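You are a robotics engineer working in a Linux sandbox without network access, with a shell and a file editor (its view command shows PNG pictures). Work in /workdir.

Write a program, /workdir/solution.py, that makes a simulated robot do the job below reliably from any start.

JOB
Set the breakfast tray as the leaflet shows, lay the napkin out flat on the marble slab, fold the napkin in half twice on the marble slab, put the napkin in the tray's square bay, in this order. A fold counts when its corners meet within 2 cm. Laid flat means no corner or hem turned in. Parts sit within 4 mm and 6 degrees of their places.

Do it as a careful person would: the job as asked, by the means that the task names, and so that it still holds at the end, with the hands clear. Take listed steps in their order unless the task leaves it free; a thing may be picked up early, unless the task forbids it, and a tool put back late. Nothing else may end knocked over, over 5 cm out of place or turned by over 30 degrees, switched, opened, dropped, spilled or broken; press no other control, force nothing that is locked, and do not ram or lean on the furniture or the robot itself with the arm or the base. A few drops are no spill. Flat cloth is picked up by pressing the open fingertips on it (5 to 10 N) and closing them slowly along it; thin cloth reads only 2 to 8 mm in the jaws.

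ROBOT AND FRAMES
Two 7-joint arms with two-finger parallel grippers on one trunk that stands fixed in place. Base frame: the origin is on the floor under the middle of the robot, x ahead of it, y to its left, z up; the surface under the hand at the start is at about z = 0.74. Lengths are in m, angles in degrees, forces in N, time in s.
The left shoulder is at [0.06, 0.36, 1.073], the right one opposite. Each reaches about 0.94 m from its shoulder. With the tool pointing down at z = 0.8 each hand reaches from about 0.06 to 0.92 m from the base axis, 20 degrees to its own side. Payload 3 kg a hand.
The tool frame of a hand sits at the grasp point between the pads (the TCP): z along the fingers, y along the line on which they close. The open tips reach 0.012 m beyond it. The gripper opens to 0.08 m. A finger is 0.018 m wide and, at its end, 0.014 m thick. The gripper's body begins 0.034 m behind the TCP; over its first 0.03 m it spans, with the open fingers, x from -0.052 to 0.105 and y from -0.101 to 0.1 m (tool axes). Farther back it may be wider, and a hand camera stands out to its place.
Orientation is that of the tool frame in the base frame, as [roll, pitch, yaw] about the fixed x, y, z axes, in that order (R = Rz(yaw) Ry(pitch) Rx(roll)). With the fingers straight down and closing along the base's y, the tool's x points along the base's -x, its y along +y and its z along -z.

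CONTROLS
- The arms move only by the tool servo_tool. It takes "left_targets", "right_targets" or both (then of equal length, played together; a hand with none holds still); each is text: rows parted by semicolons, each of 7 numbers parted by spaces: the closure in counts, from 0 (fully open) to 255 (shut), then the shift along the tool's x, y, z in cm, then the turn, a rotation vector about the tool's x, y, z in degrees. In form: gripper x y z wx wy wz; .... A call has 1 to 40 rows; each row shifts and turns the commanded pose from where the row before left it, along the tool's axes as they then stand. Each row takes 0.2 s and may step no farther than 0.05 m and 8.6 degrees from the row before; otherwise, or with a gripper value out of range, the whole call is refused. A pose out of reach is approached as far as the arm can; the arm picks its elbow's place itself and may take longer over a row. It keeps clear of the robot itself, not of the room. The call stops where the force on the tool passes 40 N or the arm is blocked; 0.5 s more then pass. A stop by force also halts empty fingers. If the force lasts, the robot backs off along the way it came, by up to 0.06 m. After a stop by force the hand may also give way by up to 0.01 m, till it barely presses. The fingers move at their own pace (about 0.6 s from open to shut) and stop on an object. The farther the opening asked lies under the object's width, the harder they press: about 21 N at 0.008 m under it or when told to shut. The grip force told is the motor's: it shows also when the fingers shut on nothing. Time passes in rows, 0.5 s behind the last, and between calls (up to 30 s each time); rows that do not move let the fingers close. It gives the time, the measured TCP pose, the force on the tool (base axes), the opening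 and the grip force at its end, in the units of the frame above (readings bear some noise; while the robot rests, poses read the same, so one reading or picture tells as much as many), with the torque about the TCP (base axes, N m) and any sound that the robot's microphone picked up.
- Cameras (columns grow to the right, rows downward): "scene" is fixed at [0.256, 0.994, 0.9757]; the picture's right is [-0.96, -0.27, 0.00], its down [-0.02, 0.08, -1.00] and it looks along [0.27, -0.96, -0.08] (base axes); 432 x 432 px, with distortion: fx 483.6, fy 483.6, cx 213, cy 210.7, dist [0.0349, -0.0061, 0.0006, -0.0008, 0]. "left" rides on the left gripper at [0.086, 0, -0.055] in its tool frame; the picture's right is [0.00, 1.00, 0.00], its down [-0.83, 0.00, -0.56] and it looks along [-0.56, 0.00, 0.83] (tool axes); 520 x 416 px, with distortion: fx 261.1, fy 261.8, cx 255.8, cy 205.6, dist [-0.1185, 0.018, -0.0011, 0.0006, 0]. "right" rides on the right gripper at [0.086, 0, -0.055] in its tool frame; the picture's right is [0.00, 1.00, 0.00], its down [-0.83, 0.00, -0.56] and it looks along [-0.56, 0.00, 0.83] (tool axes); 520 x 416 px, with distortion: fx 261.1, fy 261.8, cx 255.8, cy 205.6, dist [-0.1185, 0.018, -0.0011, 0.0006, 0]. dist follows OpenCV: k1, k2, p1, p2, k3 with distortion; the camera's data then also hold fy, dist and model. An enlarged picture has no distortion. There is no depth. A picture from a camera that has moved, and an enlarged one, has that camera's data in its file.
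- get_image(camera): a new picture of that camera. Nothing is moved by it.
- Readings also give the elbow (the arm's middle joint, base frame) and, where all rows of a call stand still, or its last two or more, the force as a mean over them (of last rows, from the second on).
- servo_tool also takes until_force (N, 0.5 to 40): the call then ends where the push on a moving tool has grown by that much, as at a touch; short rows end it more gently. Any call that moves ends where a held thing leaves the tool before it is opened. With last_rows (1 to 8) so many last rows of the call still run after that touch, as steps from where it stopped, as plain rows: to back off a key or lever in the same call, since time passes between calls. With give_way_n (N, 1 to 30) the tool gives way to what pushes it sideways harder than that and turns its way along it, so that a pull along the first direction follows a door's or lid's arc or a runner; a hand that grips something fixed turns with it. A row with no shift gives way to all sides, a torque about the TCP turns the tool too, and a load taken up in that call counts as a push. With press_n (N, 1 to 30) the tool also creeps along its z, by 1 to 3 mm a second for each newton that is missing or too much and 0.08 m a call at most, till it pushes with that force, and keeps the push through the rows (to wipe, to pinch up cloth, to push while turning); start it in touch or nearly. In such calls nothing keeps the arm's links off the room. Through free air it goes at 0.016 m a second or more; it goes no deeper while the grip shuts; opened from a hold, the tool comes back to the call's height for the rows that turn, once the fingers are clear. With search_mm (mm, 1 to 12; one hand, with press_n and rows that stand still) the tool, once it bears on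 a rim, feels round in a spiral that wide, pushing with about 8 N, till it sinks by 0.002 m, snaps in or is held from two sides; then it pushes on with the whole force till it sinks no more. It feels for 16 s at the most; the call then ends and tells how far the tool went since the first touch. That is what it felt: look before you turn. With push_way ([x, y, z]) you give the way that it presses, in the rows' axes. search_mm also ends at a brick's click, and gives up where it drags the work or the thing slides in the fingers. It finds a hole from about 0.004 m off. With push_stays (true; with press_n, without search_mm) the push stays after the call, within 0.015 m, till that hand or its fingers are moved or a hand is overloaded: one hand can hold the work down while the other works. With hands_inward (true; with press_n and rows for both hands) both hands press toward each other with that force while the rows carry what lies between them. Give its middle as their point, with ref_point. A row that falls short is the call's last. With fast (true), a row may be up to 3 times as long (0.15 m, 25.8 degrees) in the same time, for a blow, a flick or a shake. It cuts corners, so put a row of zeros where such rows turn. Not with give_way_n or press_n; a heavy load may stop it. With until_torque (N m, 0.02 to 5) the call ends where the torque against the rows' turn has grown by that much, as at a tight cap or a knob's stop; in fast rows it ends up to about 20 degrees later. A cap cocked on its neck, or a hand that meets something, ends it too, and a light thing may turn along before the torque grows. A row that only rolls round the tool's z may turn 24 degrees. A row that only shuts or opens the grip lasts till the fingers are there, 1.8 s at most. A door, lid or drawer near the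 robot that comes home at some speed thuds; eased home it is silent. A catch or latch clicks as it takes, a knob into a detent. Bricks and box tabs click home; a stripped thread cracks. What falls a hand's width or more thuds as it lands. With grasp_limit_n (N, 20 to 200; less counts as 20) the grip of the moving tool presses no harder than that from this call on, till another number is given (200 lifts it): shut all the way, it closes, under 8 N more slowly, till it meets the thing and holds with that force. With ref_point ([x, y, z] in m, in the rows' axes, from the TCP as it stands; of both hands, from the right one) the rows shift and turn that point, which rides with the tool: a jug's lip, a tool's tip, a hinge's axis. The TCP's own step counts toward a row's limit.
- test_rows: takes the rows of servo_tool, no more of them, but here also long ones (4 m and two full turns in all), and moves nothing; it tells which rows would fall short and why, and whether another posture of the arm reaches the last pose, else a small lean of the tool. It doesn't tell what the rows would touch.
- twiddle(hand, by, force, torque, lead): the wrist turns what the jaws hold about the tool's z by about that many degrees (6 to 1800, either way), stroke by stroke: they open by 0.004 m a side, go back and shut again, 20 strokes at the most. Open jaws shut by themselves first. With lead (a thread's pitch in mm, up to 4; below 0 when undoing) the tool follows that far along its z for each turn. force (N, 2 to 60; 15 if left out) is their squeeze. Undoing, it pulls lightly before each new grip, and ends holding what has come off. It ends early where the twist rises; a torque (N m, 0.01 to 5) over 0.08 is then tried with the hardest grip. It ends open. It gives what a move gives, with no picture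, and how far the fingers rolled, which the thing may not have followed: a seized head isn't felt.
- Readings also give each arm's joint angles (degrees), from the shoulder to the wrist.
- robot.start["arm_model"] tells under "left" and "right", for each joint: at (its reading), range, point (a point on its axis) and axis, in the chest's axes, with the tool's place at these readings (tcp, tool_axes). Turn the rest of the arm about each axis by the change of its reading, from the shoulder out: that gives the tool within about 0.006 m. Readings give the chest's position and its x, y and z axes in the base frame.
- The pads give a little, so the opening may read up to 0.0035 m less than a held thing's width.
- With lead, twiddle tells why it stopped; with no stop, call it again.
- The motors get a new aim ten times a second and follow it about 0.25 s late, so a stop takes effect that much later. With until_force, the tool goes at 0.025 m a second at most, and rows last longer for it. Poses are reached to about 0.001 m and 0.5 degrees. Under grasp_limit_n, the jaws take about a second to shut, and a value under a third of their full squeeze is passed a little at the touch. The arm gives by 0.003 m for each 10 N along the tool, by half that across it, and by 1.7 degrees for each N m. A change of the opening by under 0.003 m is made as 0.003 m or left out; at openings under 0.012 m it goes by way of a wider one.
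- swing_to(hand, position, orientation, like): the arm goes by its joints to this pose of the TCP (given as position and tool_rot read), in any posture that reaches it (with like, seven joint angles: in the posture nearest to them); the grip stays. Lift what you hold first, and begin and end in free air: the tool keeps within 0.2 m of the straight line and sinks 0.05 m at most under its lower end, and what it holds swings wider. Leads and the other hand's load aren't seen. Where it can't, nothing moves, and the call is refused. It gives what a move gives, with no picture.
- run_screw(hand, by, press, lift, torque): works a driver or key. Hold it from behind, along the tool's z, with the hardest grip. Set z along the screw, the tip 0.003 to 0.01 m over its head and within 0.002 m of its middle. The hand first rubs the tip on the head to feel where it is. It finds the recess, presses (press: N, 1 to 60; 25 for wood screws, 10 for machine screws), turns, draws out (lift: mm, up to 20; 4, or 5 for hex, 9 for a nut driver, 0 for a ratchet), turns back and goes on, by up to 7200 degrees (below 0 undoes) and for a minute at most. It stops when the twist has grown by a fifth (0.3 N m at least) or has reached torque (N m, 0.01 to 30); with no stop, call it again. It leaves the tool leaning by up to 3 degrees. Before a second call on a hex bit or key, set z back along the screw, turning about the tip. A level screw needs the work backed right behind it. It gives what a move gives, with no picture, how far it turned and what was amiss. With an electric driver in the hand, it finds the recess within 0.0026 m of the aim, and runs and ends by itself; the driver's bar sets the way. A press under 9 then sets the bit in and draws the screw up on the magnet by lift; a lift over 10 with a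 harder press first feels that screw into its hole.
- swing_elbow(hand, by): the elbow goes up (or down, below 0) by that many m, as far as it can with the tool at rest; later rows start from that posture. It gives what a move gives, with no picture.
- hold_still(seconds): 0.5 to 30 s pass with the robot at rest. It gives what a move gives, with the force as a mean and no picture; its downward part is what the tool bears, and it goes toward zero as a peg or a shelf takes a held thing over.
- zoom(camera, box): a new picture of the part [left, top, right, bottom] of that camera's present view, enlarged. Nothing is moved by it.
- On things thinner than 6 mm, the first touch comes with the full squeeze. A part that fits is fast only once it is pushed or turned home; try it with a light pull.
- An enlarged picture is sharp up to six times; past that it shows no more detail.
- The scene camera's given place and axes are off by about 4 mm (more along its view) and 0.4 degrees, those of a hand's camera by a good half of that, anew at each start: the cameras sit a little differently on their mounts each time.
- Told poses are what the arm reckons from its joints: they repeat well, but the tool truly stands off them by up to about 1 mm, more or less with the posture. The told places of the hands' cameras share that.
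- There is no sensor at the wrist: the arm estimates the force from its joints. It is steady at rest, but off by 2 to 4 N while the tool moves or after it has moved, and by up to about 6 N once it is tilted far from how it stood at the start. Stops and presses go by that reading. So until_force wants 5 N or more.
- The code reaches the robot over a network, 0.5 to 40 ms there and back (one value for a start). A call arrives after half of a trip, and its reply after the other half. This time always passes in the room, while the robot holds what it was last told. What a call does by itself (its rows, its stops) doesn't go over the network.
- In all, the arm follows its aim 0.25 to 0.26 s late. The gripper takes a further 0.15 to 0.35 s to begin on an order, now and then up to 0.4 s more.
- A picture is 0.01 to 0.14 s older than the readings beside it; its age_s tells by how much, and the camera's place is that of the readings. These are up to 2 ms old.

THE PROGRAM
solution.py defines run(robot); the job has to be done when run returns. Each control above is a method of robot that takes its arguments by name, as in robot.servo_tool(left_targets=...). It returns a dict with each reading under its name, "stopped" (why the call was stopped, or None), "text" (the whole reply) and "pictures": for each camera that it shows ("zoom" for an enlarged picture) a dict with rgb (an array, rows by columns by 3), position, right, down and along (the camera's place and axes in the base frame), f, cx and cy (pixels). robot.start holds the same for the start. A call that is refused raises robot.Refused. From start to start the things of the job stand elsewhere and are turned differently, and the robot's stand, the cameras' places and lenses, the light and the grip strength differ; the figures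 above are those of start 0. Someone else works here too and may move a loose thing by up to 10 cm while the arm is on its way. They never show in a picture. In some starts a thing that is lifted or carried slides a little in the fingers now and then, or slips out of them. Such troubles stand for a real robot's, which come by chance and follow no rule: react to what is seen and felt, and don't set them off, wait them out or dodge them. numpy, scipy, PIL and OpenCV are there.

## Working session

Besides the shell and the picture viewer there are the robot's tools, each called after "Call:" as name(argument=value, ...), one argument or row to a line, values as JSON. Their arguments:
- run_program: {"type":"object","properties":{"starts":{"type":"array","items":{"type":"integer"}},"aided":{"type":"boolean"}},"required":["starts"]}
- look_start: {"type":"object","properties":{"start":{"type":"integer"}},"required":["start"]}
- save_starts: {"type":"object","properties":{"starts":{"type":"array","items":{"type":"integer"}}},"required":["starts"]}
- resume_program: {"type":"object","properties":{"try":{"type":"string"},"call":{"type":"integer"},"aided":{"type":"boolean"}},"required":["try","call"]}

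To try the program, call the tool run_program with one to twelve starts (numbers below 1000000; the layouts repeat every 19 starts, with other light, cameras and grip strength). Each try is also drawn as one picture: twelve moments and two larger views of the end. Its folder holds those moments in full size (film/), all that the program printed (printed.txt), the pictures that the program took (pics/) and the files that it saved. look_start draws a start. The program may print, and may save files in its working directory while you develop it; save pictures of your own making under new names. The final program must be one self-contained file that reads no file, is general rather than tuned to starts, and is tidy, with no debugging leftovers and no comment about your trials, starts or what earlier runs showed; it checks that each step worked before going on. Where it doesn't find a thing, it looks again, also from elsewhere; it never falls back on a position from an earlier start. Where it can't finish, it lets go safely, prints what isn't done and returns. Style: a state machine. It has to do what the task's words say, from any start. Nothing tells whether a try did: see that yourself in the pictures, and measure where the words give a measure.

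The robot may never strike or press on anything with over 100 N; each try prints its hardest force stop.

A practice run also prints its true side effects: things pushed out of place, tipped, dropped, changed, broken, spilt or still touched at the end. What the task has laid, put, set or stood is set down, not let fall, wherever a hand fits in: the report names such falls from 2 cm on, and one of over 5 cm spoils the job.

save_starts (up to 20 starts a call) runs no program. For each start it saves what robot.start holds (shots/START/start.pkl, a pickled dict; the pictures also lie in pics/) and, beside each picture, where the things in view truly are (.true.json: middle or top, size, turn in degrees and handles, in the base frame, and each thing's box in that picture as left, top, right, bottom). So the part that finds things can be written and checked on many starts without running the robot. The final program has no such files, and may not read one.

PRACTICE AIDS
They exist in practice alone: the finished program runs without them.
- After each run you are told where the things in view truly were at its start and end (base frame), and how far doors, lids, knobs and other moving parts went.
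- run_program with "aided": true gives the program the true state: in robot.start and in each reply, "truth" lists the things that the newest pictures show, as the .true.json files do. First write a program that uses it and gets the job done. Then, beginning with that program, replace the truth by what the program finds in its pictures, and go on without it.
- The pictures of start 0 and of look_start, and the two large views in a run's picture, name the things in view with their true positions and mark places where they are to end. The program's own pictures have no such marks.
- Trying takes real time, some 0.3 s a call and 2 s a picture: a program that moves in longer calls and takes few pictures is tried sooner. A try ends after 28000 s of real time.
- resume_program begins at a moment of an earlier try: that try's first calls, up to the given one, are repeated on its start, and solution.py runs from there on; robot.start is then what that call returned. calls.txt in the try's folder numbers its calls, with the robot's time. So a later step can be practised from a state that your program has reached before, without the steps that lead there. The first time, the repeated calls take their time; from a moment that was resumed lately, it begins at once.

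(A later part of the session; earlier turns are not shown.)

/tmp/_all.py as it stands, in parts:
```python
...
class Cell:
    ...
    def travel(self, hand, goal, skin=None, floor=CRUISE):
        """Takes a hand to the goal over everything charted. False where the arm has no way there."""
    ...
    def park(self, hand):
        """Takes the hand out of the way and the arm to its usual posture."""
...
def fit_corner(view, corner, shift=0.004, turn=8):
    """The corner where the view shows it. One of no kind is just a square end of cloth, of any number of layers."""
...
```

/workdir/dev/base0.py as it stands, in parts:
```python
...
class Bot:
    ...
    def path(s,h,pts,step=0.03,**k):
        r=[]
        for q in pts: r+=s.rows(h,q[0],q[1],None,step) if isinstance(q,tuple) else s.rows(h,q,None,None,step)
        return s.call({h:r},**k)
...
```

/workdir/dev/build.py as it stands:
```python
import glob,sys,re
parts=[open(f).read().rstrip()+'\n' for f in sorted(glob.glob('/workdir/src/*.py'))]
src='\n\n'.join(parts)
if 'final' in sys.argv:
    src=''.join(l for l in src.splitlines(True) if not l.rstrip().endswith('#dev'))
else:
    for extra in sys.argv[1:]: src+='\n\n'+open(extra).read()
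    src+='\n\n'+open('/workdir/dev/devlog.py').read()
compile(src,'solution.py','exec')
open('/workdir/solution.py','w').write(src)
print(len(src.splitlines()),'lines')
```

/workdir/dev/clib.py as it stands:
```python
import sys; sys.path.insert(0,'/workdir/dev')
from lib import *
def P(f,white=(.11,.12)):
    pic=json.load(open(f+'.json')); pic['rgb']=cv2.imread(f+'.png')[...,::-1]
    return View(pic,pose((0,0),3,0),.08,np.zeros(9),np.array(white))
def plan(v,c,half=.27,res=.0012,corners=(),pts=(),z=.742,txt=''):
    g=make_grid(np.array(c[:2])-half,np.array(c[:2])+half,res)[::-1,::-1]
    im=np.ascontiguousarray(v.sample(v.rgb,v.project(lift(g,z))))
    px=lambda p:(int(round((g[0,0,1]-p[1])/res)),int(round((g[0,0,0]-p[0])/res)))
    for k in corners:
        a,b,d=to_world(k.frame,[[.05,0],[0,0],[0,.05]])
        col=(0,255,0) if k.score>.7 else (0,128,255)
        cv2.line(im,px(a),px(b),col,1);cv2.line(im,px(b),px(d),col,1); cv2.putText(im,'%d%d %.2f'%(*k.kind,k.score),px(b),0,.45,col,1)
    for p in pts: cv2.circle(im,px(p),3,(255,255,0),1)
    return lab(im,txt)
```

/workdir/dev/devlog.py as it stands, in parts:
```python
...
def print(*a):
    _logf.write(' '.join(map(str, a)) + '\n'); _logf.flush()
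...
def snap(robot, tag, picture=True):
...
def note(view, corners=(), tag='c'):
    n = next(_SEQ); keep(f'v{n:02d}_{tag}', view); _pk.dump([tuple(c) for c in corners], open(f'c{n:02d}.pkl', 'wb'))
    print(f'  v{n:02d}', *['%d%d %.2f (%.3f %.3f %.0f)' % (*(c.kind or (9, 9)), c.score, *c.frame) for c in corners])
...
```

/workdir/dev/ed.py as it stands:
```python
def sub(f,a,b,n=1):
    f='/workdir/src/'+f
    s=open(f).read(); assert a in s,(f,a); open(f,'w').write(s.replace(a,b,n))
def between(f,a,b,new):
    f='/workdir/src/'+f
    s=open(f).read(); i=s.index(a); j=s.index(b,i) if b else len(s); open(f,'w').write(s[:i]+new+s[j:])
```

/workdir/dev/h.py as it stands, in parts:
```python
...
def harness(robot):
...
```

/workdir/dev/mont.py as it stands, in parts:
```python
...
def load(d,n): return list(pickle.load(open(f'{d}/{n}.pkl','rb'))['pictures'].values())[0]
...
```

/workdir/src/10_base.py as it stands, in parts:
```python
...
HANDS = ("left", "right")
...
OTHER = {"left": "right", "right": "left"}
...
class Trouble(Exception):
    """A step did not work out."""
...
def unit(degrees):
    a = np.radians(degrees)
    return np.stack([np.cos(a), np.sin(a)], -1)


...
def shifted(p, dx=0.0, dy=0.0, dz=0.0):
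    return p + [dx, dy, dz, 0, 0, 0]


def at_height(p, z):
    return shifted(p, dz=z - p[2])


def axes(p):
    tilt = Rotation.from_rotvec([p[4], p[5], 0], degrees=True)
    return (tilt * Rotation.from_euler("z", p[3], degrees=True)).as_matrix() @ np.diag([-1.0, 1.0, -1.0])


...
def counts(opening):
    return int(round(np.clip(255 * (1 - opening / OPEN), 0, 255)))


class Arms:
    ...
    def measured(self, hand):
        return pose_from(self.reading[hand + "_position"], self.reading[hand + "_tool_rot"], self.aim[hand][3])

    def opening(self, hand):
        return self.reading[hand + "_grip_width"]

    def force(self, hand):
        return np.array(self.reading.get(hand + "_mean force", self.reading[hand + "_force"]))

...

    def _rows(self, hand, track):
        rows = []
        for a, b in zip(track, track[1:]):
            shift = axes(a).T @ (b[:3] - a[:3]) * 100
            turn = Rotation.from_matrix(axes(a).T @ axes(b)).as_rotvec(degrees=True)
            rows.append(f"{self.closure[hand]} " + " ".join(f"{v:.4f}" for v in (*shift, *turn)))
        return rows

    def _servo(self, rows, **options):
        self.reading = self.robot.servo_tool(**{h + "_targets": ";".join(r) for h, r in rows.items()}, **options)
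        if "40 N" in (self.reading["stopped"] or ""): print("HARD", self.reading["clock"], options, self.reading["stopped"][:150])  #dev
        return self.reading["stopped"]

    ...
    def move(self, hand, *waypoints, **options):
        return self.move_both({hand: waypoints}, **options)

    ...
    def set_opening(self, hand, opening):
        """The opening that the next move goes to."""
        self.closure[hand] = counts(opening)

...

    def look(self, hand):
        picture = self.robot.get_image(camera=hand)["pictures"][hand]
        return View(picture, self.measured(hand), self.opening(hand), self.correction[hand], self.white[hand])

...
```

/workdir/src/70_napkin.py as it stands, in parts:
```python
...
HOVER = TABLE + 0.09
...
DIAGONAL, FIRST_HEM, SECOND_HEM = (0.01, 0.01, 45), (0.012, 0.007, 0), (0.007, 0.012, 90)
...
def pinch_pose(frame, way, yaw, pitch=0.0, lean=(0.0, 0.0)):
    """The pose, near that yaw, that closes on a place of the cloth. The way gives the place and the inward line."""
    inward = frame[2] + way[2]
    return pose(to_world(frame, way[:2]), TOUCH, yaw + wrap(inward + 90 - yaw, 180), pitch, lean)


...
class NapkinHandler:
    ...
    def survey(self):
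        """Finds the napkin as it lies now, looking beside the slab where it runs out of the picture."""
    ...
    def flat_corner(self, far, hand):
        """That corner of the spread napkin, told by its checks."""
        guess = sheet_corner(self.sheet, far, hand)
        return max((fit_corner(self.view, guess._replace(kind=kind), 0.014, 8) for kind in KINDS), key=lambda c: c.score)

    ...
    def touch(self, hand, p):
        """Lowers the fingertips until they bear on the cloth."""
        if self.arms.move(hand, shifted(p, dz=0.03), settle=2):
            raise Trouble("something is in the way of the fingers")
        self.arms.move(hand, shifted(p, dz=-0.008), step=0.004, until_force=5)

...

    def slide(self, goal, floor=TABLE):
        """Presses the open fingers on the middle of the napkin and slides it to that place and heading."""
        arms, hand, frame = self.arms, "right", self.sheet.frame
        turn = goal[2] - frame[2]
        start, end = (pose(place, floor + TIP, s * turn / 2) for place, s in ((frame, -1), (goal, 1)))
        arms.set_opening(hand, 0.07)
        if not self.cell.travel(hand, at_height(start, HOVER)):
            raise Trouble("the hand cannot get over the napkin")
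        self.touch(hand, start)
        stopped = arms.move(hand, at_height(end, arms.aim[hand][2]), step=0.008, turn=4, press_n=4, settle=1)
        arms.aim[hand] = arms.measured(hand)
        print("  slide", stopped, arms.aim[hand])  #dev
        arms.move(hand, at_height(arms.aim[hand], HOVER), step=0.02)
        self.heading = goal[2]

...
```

View /workdir/view/a.png

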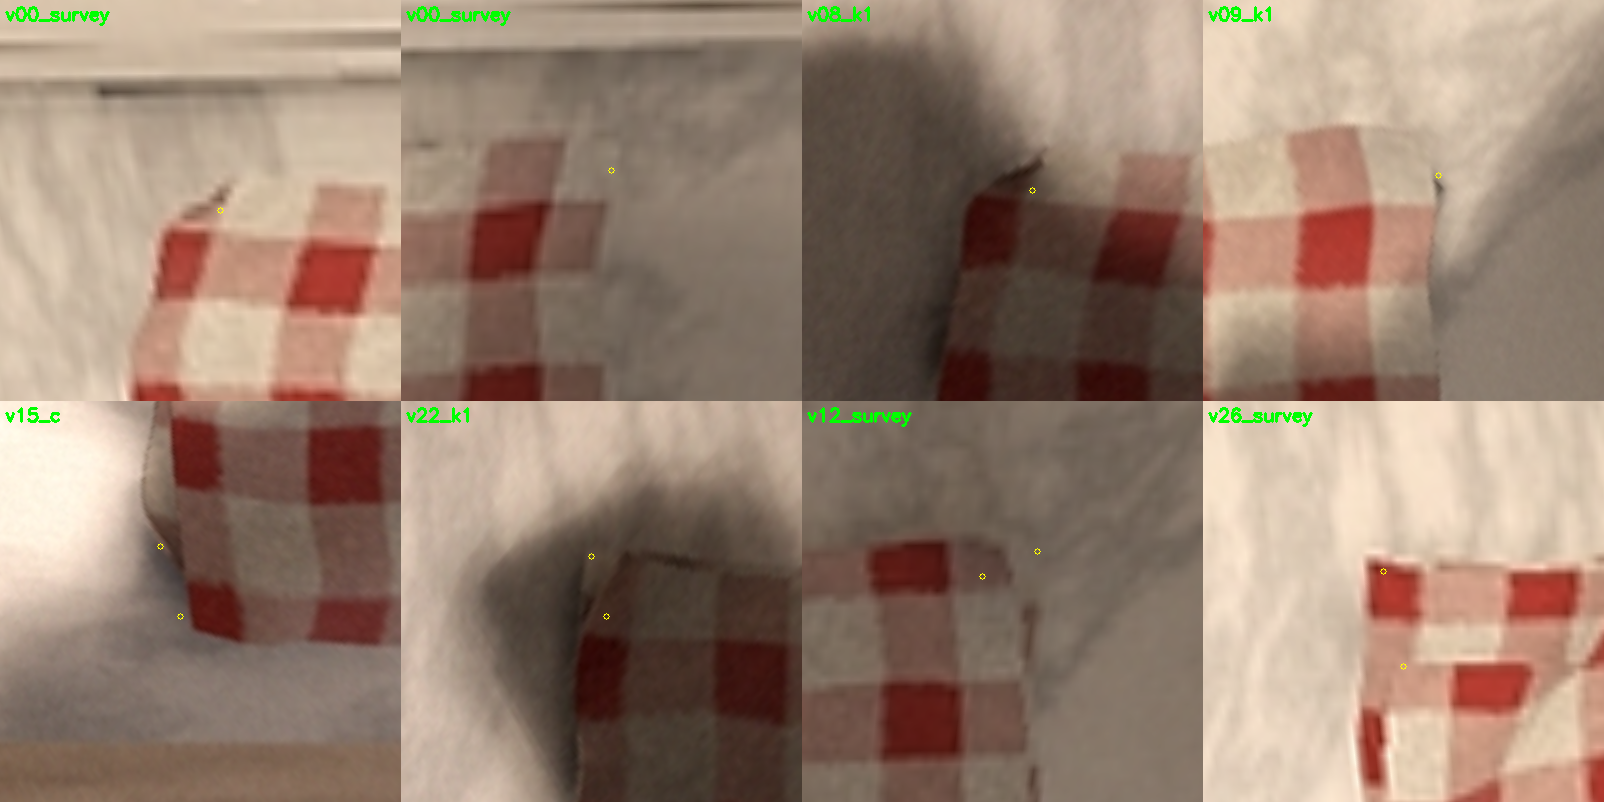

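```bash
cd /workdir && cat dev/x_iron.py; for d in runs/02[1-9]_* runs/03[0-9]_*; do if grep -q "NAP pat\|NAP iron\|NAP wipe" $d/log.txt 2>/dev/null; then echo $d; grep "NAP\|pat\|iron" $d/log.txt | cut -c1-170 | head -24; fi; done
```

```text
def run(robot):
    cell, n = harness(robot); a, room = cell.arms, cell.room
    hand = 'left'; cell.park('right')
    def report(tag):
        a.move(hand, at_height(a.aim[hand], TOUCH + .06), step=.02)
        r = robot.zoom(camera=hand, box=[130, 104, 390, 312]); cv2.imwrite(f's{next(_SEQ):02d}_{tag}.png', r['pictures']['zoom']['rgb'][::-1, ::-1, ::-1])
        T = truth(robot, hand); print('NAP', tag, T[2:].tolist(), 'hems', norm(T[:, :2] - np.roll(T, 1, 0)[:, :2])); return T
    def down(p):
        a.move(hand, at_height(p, TOUCH + .06), at_height(p, TOUCH + .02), settle=1)
        a.move(hand, at_height(p, TOUCH - 0.008), step=0.004, until_force=5)
    a.set_opening(hand, 0)
    cell.travel(hand, pose(room.on_slab(.1, .16), TOUCH + .06, 0, -15))
    T = report('before')
    if room.slab[0] > .6:
        for k, (back, wait) in enumerate(((.018, .5), (.008, .5), (.018, 6))):
            down(pose(T[3, :2] - back, 0, 0, -15)); robot.hold_still(seconds=wait); T = report(f'pat{k}')
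        a.set_opening(hand, 0); down(pose(T[3, :2] - .03, 0, 0, -15))
        z = a.aim[hand][2]; a.move(hand, at_height(a.aim[hand], z + .0025)); a.move(hand, shifted(a.aim[hand], .02, .04), step=.006); T = report('skim')
    else:
        for k, (bx, by) in enumerate(((.012, .025), (.03, .025))):
            a.set_opening(hand, 0); down(pose(T[3, :2] - [bx, by], 0, 0, -15))
            a.grip(hand, 0, .02, .04, .06, .06, press_n=4); a.aim[hand] = a.measured(hand); T = report(f'part{k}')
        a.set_opening(hand, 0); down(pose(T[3, :2] - .012, 0, 0, -15)); robot.hold_still(seconds=.5); T = report('pat')
    cell.park('left'); n.corners(n.overview('right')); snap(robot, 'end')
runs/028_start5
NAP before [[0.796, -0.192, 0.75], [0.788, 0.116, 0.747]] hems [0.3114 0.321  0.316  0.3081]
NAP pat0 [[0.796, -0.192, 0.75], [0.789, 0.115, 0.747]] hems [0.3124 0.321  0.316  0.3071]
NAP pat1 [[0.796, -0.192, 0.75], [0.789, 0.115, 0.747]] hems [0.3124 0.321  0.316  0.3071]
NAP pat2 [[0.796, -0.192, 0.75], [0.789, 0.115, 0.747]] hems [0.3124 0.321  0.316  0.3071]
NAP skim [[0.796, -0.192, 0.75], [0.79, 0.115, 0.747]] hems [0.3134 0.321  0.316  0.3071]
NAP end [[0.477, 0.131, 0.742], [0.48, -0.19, 0.741], [0.796, -0.192, 0.75], [0.79, 0.115, 0.747]] 0.96 0.754
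runs/029_start14
NAP before [[0.682, -0.206, 0.744], [0.691, 0.105, 0.752]] hems [0.3134 0.3195 0.3218 0.3111]
NAP part0 [[0.682, -0.206, 0.744], [0.694, 0.104, 0.751]] hems [0.3165 0.3195 0.3218 0.3102]
NAP part1 [[0.696, -0.184, 0.744], [0.694, 0.126, 0.751]] hems [0.3174 0.32   0.322  0.31  ]
NAP pat [[0.696, -0.184, 0.744], [0.695, 0.126, 0.749]] hems [0.3174 0.321  0.322  0.31  ]
NAP end [[0.378, 0.142, 0.741], [0.374, -0.179, 0.741], [0.696, -0.184, 0.744], [0.695, 0.126, 0.749]] 0.99 0.749
```

```bash
cd /workdir && python3 - <<'E'
import sys; sys.path.insert(0,'dev')
from ed import *
between('10_base.py','    def _rows(self, hand, track):','    def _servo','''    def _rows(self, hand, track, closure=None):
        """The rows of a track, in the course of which the fingers go evenly to the closure, if one is given."""
        rows = []
        closures = np.linspace(self.closure[hand], self.closure[hand] if closure is None else closure, len(track))
        for a, b, fingers in zip(track, track[1:], closures[1:]):
            shift = axes(a).T @ (b[:3] - a[:3]) * 100
            turn = Rotation.from_matrix(axes(a).T @ axes(b)).as_rotvec(degrees=True)
            rows.append(f"{fingers:.0f} " + " ".join(f"{v:.4f}" for v in (*shift, *turn)))
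        return rows

''')
sub('10_base.py','    def look(self, hand):','''    def spread_fingers(self, hand, goal, opening, steps, **options):
        """Opens the fingers evenly while the hand moves to the goal."""
        rows = self._rows(hand, np.linspace(self.aim[hand], goal, steps + 1), counts(opening))
        self.set_opening(hand, opening)
        self._servo({hand: rows + self._rows(hand, [goal] * 3)}, **options)
        self.aim[hand] = self.measured(hand)

    def look(self, hand):''')
sub('70_napkin.py','    def slide(self, goal','''    def smooth(self, hand, frame, way, yaw, lean=2.0):
        """Pins the cloth by a corner with one finger and strokes its tip out flat with the other."""
        arms, inward = self.arms, unit(frame[2] + way[2])
        p = shifted(pinch_pose(frame, way, yaw, 0, lean * inward), *(0.042 * inward))
        arms.set_opening(hand, 0.013)
        if not self.cell.travel(hand, at_height(p, HOVER)):
            raise Trouble("the hand cannot get over the napkin's corner")
        self.touch(hand, p)
        arms.spread_fingers(hand, at_height(shifted(p, *(-0.022 * inward)), arms.aim[hand][2]), 0.053, 8, press_n=4)
        print("  smooth", arms.aim[hand], arms.opening(hand), arms.force(hand))  #dev
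        fingers(self, hand, "smooth")  #dev
        arms.move(hand, at_height(arms.aim[hand], HOVER), step=0.02)

    def slide(self, goal''')
E
cat > dev/x_dress.py <<'E'
def run(robot):
    cell, n = harness(robot); n.survey(); snap(robot, 'before')
    C = {h: n.flat_corner(True, h) for h in HANDS}
    for h in ('right', 'left'):
        cell.park(OTHER[h])
        for k in range(2 if h == 'left' else 1):
            n.smooth(h, C[h].frame, SECOND_HEM if h == 'left' else FIRST_HEM, 0) if 0 else n.smooth(h, C[h].frame, (0.01, 0.01, 90 if h == 'left' else 0), 0, (2, 0)[k])
            v = n.arms.look(h); C[h] = fit_corner(v, C[h], .012, 6); note(v, [C[h]]); snap(robot, 'after')
E
python3 dev/build.py dev/h.py dev/x_dress.py
```

```text
1791 lines
```

Call:
resume_program(
  try="019_start5",
  call=286,
  aided=true,
)

```text
start 5: the program ran to its end; ended at 464 s after 36 calls; force stops 0; side effects: none; picture: runs/041_start5/film.png
truly, at the start (base frame, m): blue coffee beaker middle [0.81, 0.248, 0.773], turned 38.0 degrees; small honey pot middle [0.751, 0.333, 0.766], turned -120.0 degrees; yellow egg cup middle [0.634, 0.227, 0.763], turned -93.0 degrees; boiled egg middle [0.71, 0.234, 0.767], turned -140.0 degrees; salt shaker middle [0.544, 0.224, 0.769], turned 178.0 degrees; pepper shaker middle [0.489, 0.233, 0.769], turned -145.0 degrees; napkin middle [0.638, -0.044, 0.756], its own corners [[0.654, -0.016, 0.741], [0.733, -0.039, 0.743], [0.705, -0.144, 0.742], [0.497, 0.008, 0.741]], 34% lying open; marble slab top [0.645, -0.06, 0.74], turned 90.0 degrees; tray's square bay top [0.571, -0.406, 0.747], turned -90.0 degrees; short roof peg middle [0.5, 0.697, 0.767], turned -90.0 degrees; short roof peg middle [0.545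, 0.697, 0.767], turned -90.0 degrees; fat ball middle [0.505, 0.61, 0.781], turned -90.0 degrees; fat ball middle [0.505, 0.53, 0.781], turned -90.0 degrees; joinery board middle [0.63, 0.775, 0.759], turned -90.0 degrees; feeder floor middle [0.685, 0.775, 0.776], turned -90.0 degrees; fat ball middle [0.505, 0.45, 0.781], turned -90.0 degrees
truly, at the end (base frame, m): blue coffee beaker middle [0.777, -0.478, 0.78], turned -111.0 degrees; small honey pot middle [0.776, -0.335, 0.773], turned 136.0 degrees; yellow egg cup middle [0.761, -0.405, 0.77], turned -123.0 degrees; boiled egg middle [0.761, -0.405, 0.802], turned 161.0 degrees; salt shaker middle [0.705, -0.335, 0.776], turned 148.0 degrees; pepper shaker middle [0.705, -0.476, 0.776], turned 155.0 degrees; green butter pot middle [0.701, -0.406, 0.761], turned 7.0 degrees; napkin middle [0.64, -0.024, 0.741], its own corners [[0.475, 0.132, 0.741], [0.486, -0.188, 0.741], [0.806, -0.182, 0.747], [0.796, 0.138, 0.748]], 97% lying open; marble slab top [0.645, -0.06, 0.74], turned 90.0 degrees; tray's square bay top [0.571, -0.406, 0.747], turned -90.0 degrees; breakfast leaflet middle [0.913, -0.038, 0.873], turned -89.0 degrees; wooden egg rest middle [0.61, 0.32, 0.749], turned -90.0 degrees; slotted plant pot middle [0.505, -0.61, 0.771], turned -90.0 degrees; slotted plant pot middle [0.505, -0.693, 0.771], turned -90.0 degrees; level float middle [0.59, -0.605, 0.785], turned -90.0 degrees; slotted plant pot middle [0.505, -0.776, 0.771], turned -90.0 degrees
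```

```bash
cd /workdir; d=$(ls -d runs/* | tail -1); echo $d; cut -c1-210 $d/log.txt; python3 dev/see.py 3 0.8 ${d#runs/}:'v*smooth*,v*_c.*'
```

```text
runs/041_start5
BASE 015_start5 [ 0.6447 -0.062   0.    ] [ 0.8147 -0.0407 -0.0096]
  v00
  sheet (array([-0.0076,  0.0337,  0.6511]), array([0.3259, 0.326 ]), np.float64(0.948))
NAP before [[0.477, 0.131, 0.742], [0.48, -0.19, 0.741], [0.796, -0.192, 0.75], [0.788, 0.116, 0.747]] 0.96 0.754
  smooth [ 0.7897 -0.1585  0.7547  1.103  -1.7035  0.1673] 0.0532 [1.8  2.45 3.39]
  v02
  v03 11 0.89 (0.798 -0.190 90)
NAP after [[0.477, 0.131, 0.742], [0.48, -0.19, 0.741], [0.798, -0.192, 0.747], [0.789, 0.115, 0.747]] 0.97 0.75
  joints right [-83.8, -37.1, 49.4, 142.0, 29.9, 66.8, -53.7]
  smooth [ 0.7834  0.0988  0.7554 -7.4965  1.9568 -0.4593] 0.0533 [ 2.75 -0.62  3.88]
  v05
  v06 10 0.93 (0.799 0.127 -187)
NAP after [[0.478, 0.131, 0.742], [0.48, -0.19, 0.741], [0.798, -0.192, 0.747], [0.795, 0.12, 0.749]] 0.97 0.75
  smooth [ 0.7855  0.0981  0.7539 -6.7    -0.0233 -0.1986] 0.0524 [ 2.82 -5.31  4.81]
  v08
  v09 10 0.96 (0.797 0.142 -183)
NAP after [[0.475, 0.132, 0.741], [0.486, -0.188, 0.741], [0.806, -0.182, 0.747], [0.796, 0.138, 0.748]] 0.97 0.75
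```

View /workdir/view/a.png

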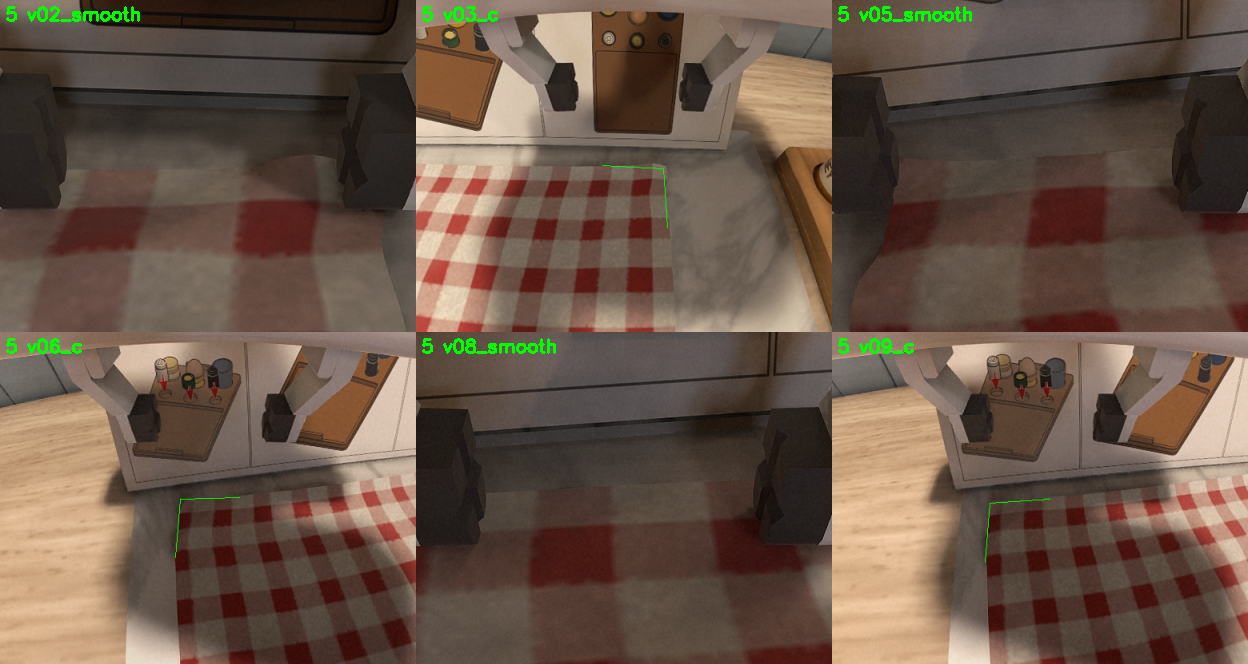

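```bash
cd /workdir && python3 - <<'E'
import json,glob,numpy as np
for s in range(19):
    T={}
    for f in glob.glob(f'shots/{s}/pics/*.true.json'):
        j=json.load(open(f))
        for t in (j if isinstance(j,list) else j['things']): T[t['name']]=t
    S=T['marble slab']; S=np.array(S.get('top') or S['centre']); L=T.get('breakfast leaflet'); N=T['napkin']
    c=np.array(N['own_corners'])-S
    l='' if not L else 'foot %.3f y %.3f turn %s'%(L['centre'][0]-.098-S[0],L['centre'][1]-S[1],[v for k,v in L.items() if 'turn' in k or 'yaw' in k])
    print(s,S[:2],l,' '.join('(%.2f %.2f %.0f)'%(p[0],p[1],p[2]*1000) for p in c))
E
```

```text
0 [ 0.495 -0.06 ] foot 0.145 y -0.001 turn [-94.0] (-0.05 0.03 1) (0.00 -0.03 19) (-0.06 -0.12 1) (-0.19 0.09 3)
1 [ 0.595 -0.06 ] foot 0.128 y 0.002 turn [-88.0] (-0.03 -0.01 0) (0.03 -0.08 10) (-0.05 -0.18 1) (-0.19 0.03 2)
2 [ 0.545 -0.06 ]  (0.01 -0.00 1) (0.05 -0.06 19) (0.02 -0.12 9) (-0.15 0.03 1)
3 [ 0.595 -0.01 ] foot 0.161 y 0.005 turn [-91.0] (0.00 0.09 0) (0.06 0.04 31) (-0.04 -0.02 1) (-0.12 0.16 2)Traceback (most recent call last):
  File "<stdin>", line 7, in <module>
KeyError: 'marble slab'
```

```bash
cd /workdir && python3 - <<'E'
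import json,glob,numpy as np
for s in range(19):
    T={}
    for f in glob.glob(f'shots/{s}/pics/*.true.json'):
        j=json.load(open(f))
        for t in (j if isinstance(j,list) else j['things']): T[t['name']]=t
    if 'marble slab' not in T or 'napkin' not in T: print(s,'-'); continue
    S=T['marble slab']; S=np.array(S.get('top') or S['centre']); L=T.get('breakfast leaflet'); N=T['napkin']
    c=np.array(N['own_corners'])-S
    l='' if not L else 'foot %.3f y %.3f turn %s'%(L['centre'][0]-.098-S[0],L['centre'][1]-S[1],[v for k,v in L.items() if 'turn' in k or 'yaw' in k])
    if s>3: print(s,S[:2],l,' '.join('(%.2f %.2f %.0f)'%(p[0],p[1],p[2]*1000) for p in c))
E
```

```text
4 -
5 [ 0.645 -0.06 ]  (0.01 0.04 1) (0.09 0.02 3) (0.06 -0.08 2) (-0.15 0.07 1)
6 [ 0.645 -0.01 ]  (0.01 0.01 1) (0.03 -0.07 1) (-0.08 -0.16 1) (-0.10 0.12 1)
7 [ 0.595 -0.06 ]  (0.02 0.02 1) (0.08 -0.04 1) (0.02 -0.13 4) (-0.14 0.07 1)
8 [ 0.645 -0.01 ] foot 0.187 y 0.034 turn [-89.0] (0.03 0.02 1) (0.09 -0.06 22) (-0.01 -0.11 1) (-0.10 0.10 1)
9 [ 0.495 -0.06 ] foot 0.171 y -0.003 turn [-86.0] (-0.03 -0.01 1) (0.04 -0.07 2) (-0.06 -0.18 1) (-0.20 0.02 1)
10 [0.595 0.04 ]  (0.03 0.00 1) (0.09 -0.06 1) (0.01 -0.15 1) (-0.12 0.05 1)
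11 [ 0.545 -0.11 ] foot 0.191 y 0.079 turn [-91.0] (-0.04 -0.03 1) (0.04 -0.07 28) (-0.03 -0.17 1) (-0.20 -0.01 1)
12 [ 0.645 -0.06 ]  (-0.03 0.04 1) (0.03 -0.01 1) (-0.03 -0.08 1) (-0.18 0.07 1)
13 [ 0.545 -0.06 ] foot 0.168 y 0.009 turn [-90.0] (-0.04 0.00 1) (0.03 -0.04 1) (-0.08 -0.17 1) (-0.16 0.06 1)
14 [ 0.545 -0.06 ] foot 0.171 y 0.093 turn [-85.0] (-0.02 0.05 1) (0.05 -0.01 1) (-0.02 -0.13 1) (-0.20 0.07 1)
15 [0.545 0.04 ] foot 0.178 y -0.005 turn [-88.0] (0.00 0.04 1) (0.08 0.00 6) (0.02 -0.12 1) (-0.14 0.06 2)
16 [0.545 0.04 ] foot 0.175 y 0.058 turn [-94.0] (-0.02 0.07 1) (0.06 0.03 1) (-0.02 -0.10 1) (-0.17 0.10 2)
17 [ 0.595 -0.01 ] foot 0.165 y 0.014 turn [-82.0] (0.03 0.06 1) (0.05 -0.02 18) (-0.03 -0.11 1) (-0.10 0.14 1)
18 [0.595 0.04 ] foot 0.137 y 0.016 turn [-94.0] (0.01 0.03 1) (0.09 -0.02 6) (0.01 -0.11 1) (-0.15 0.07 2)
```

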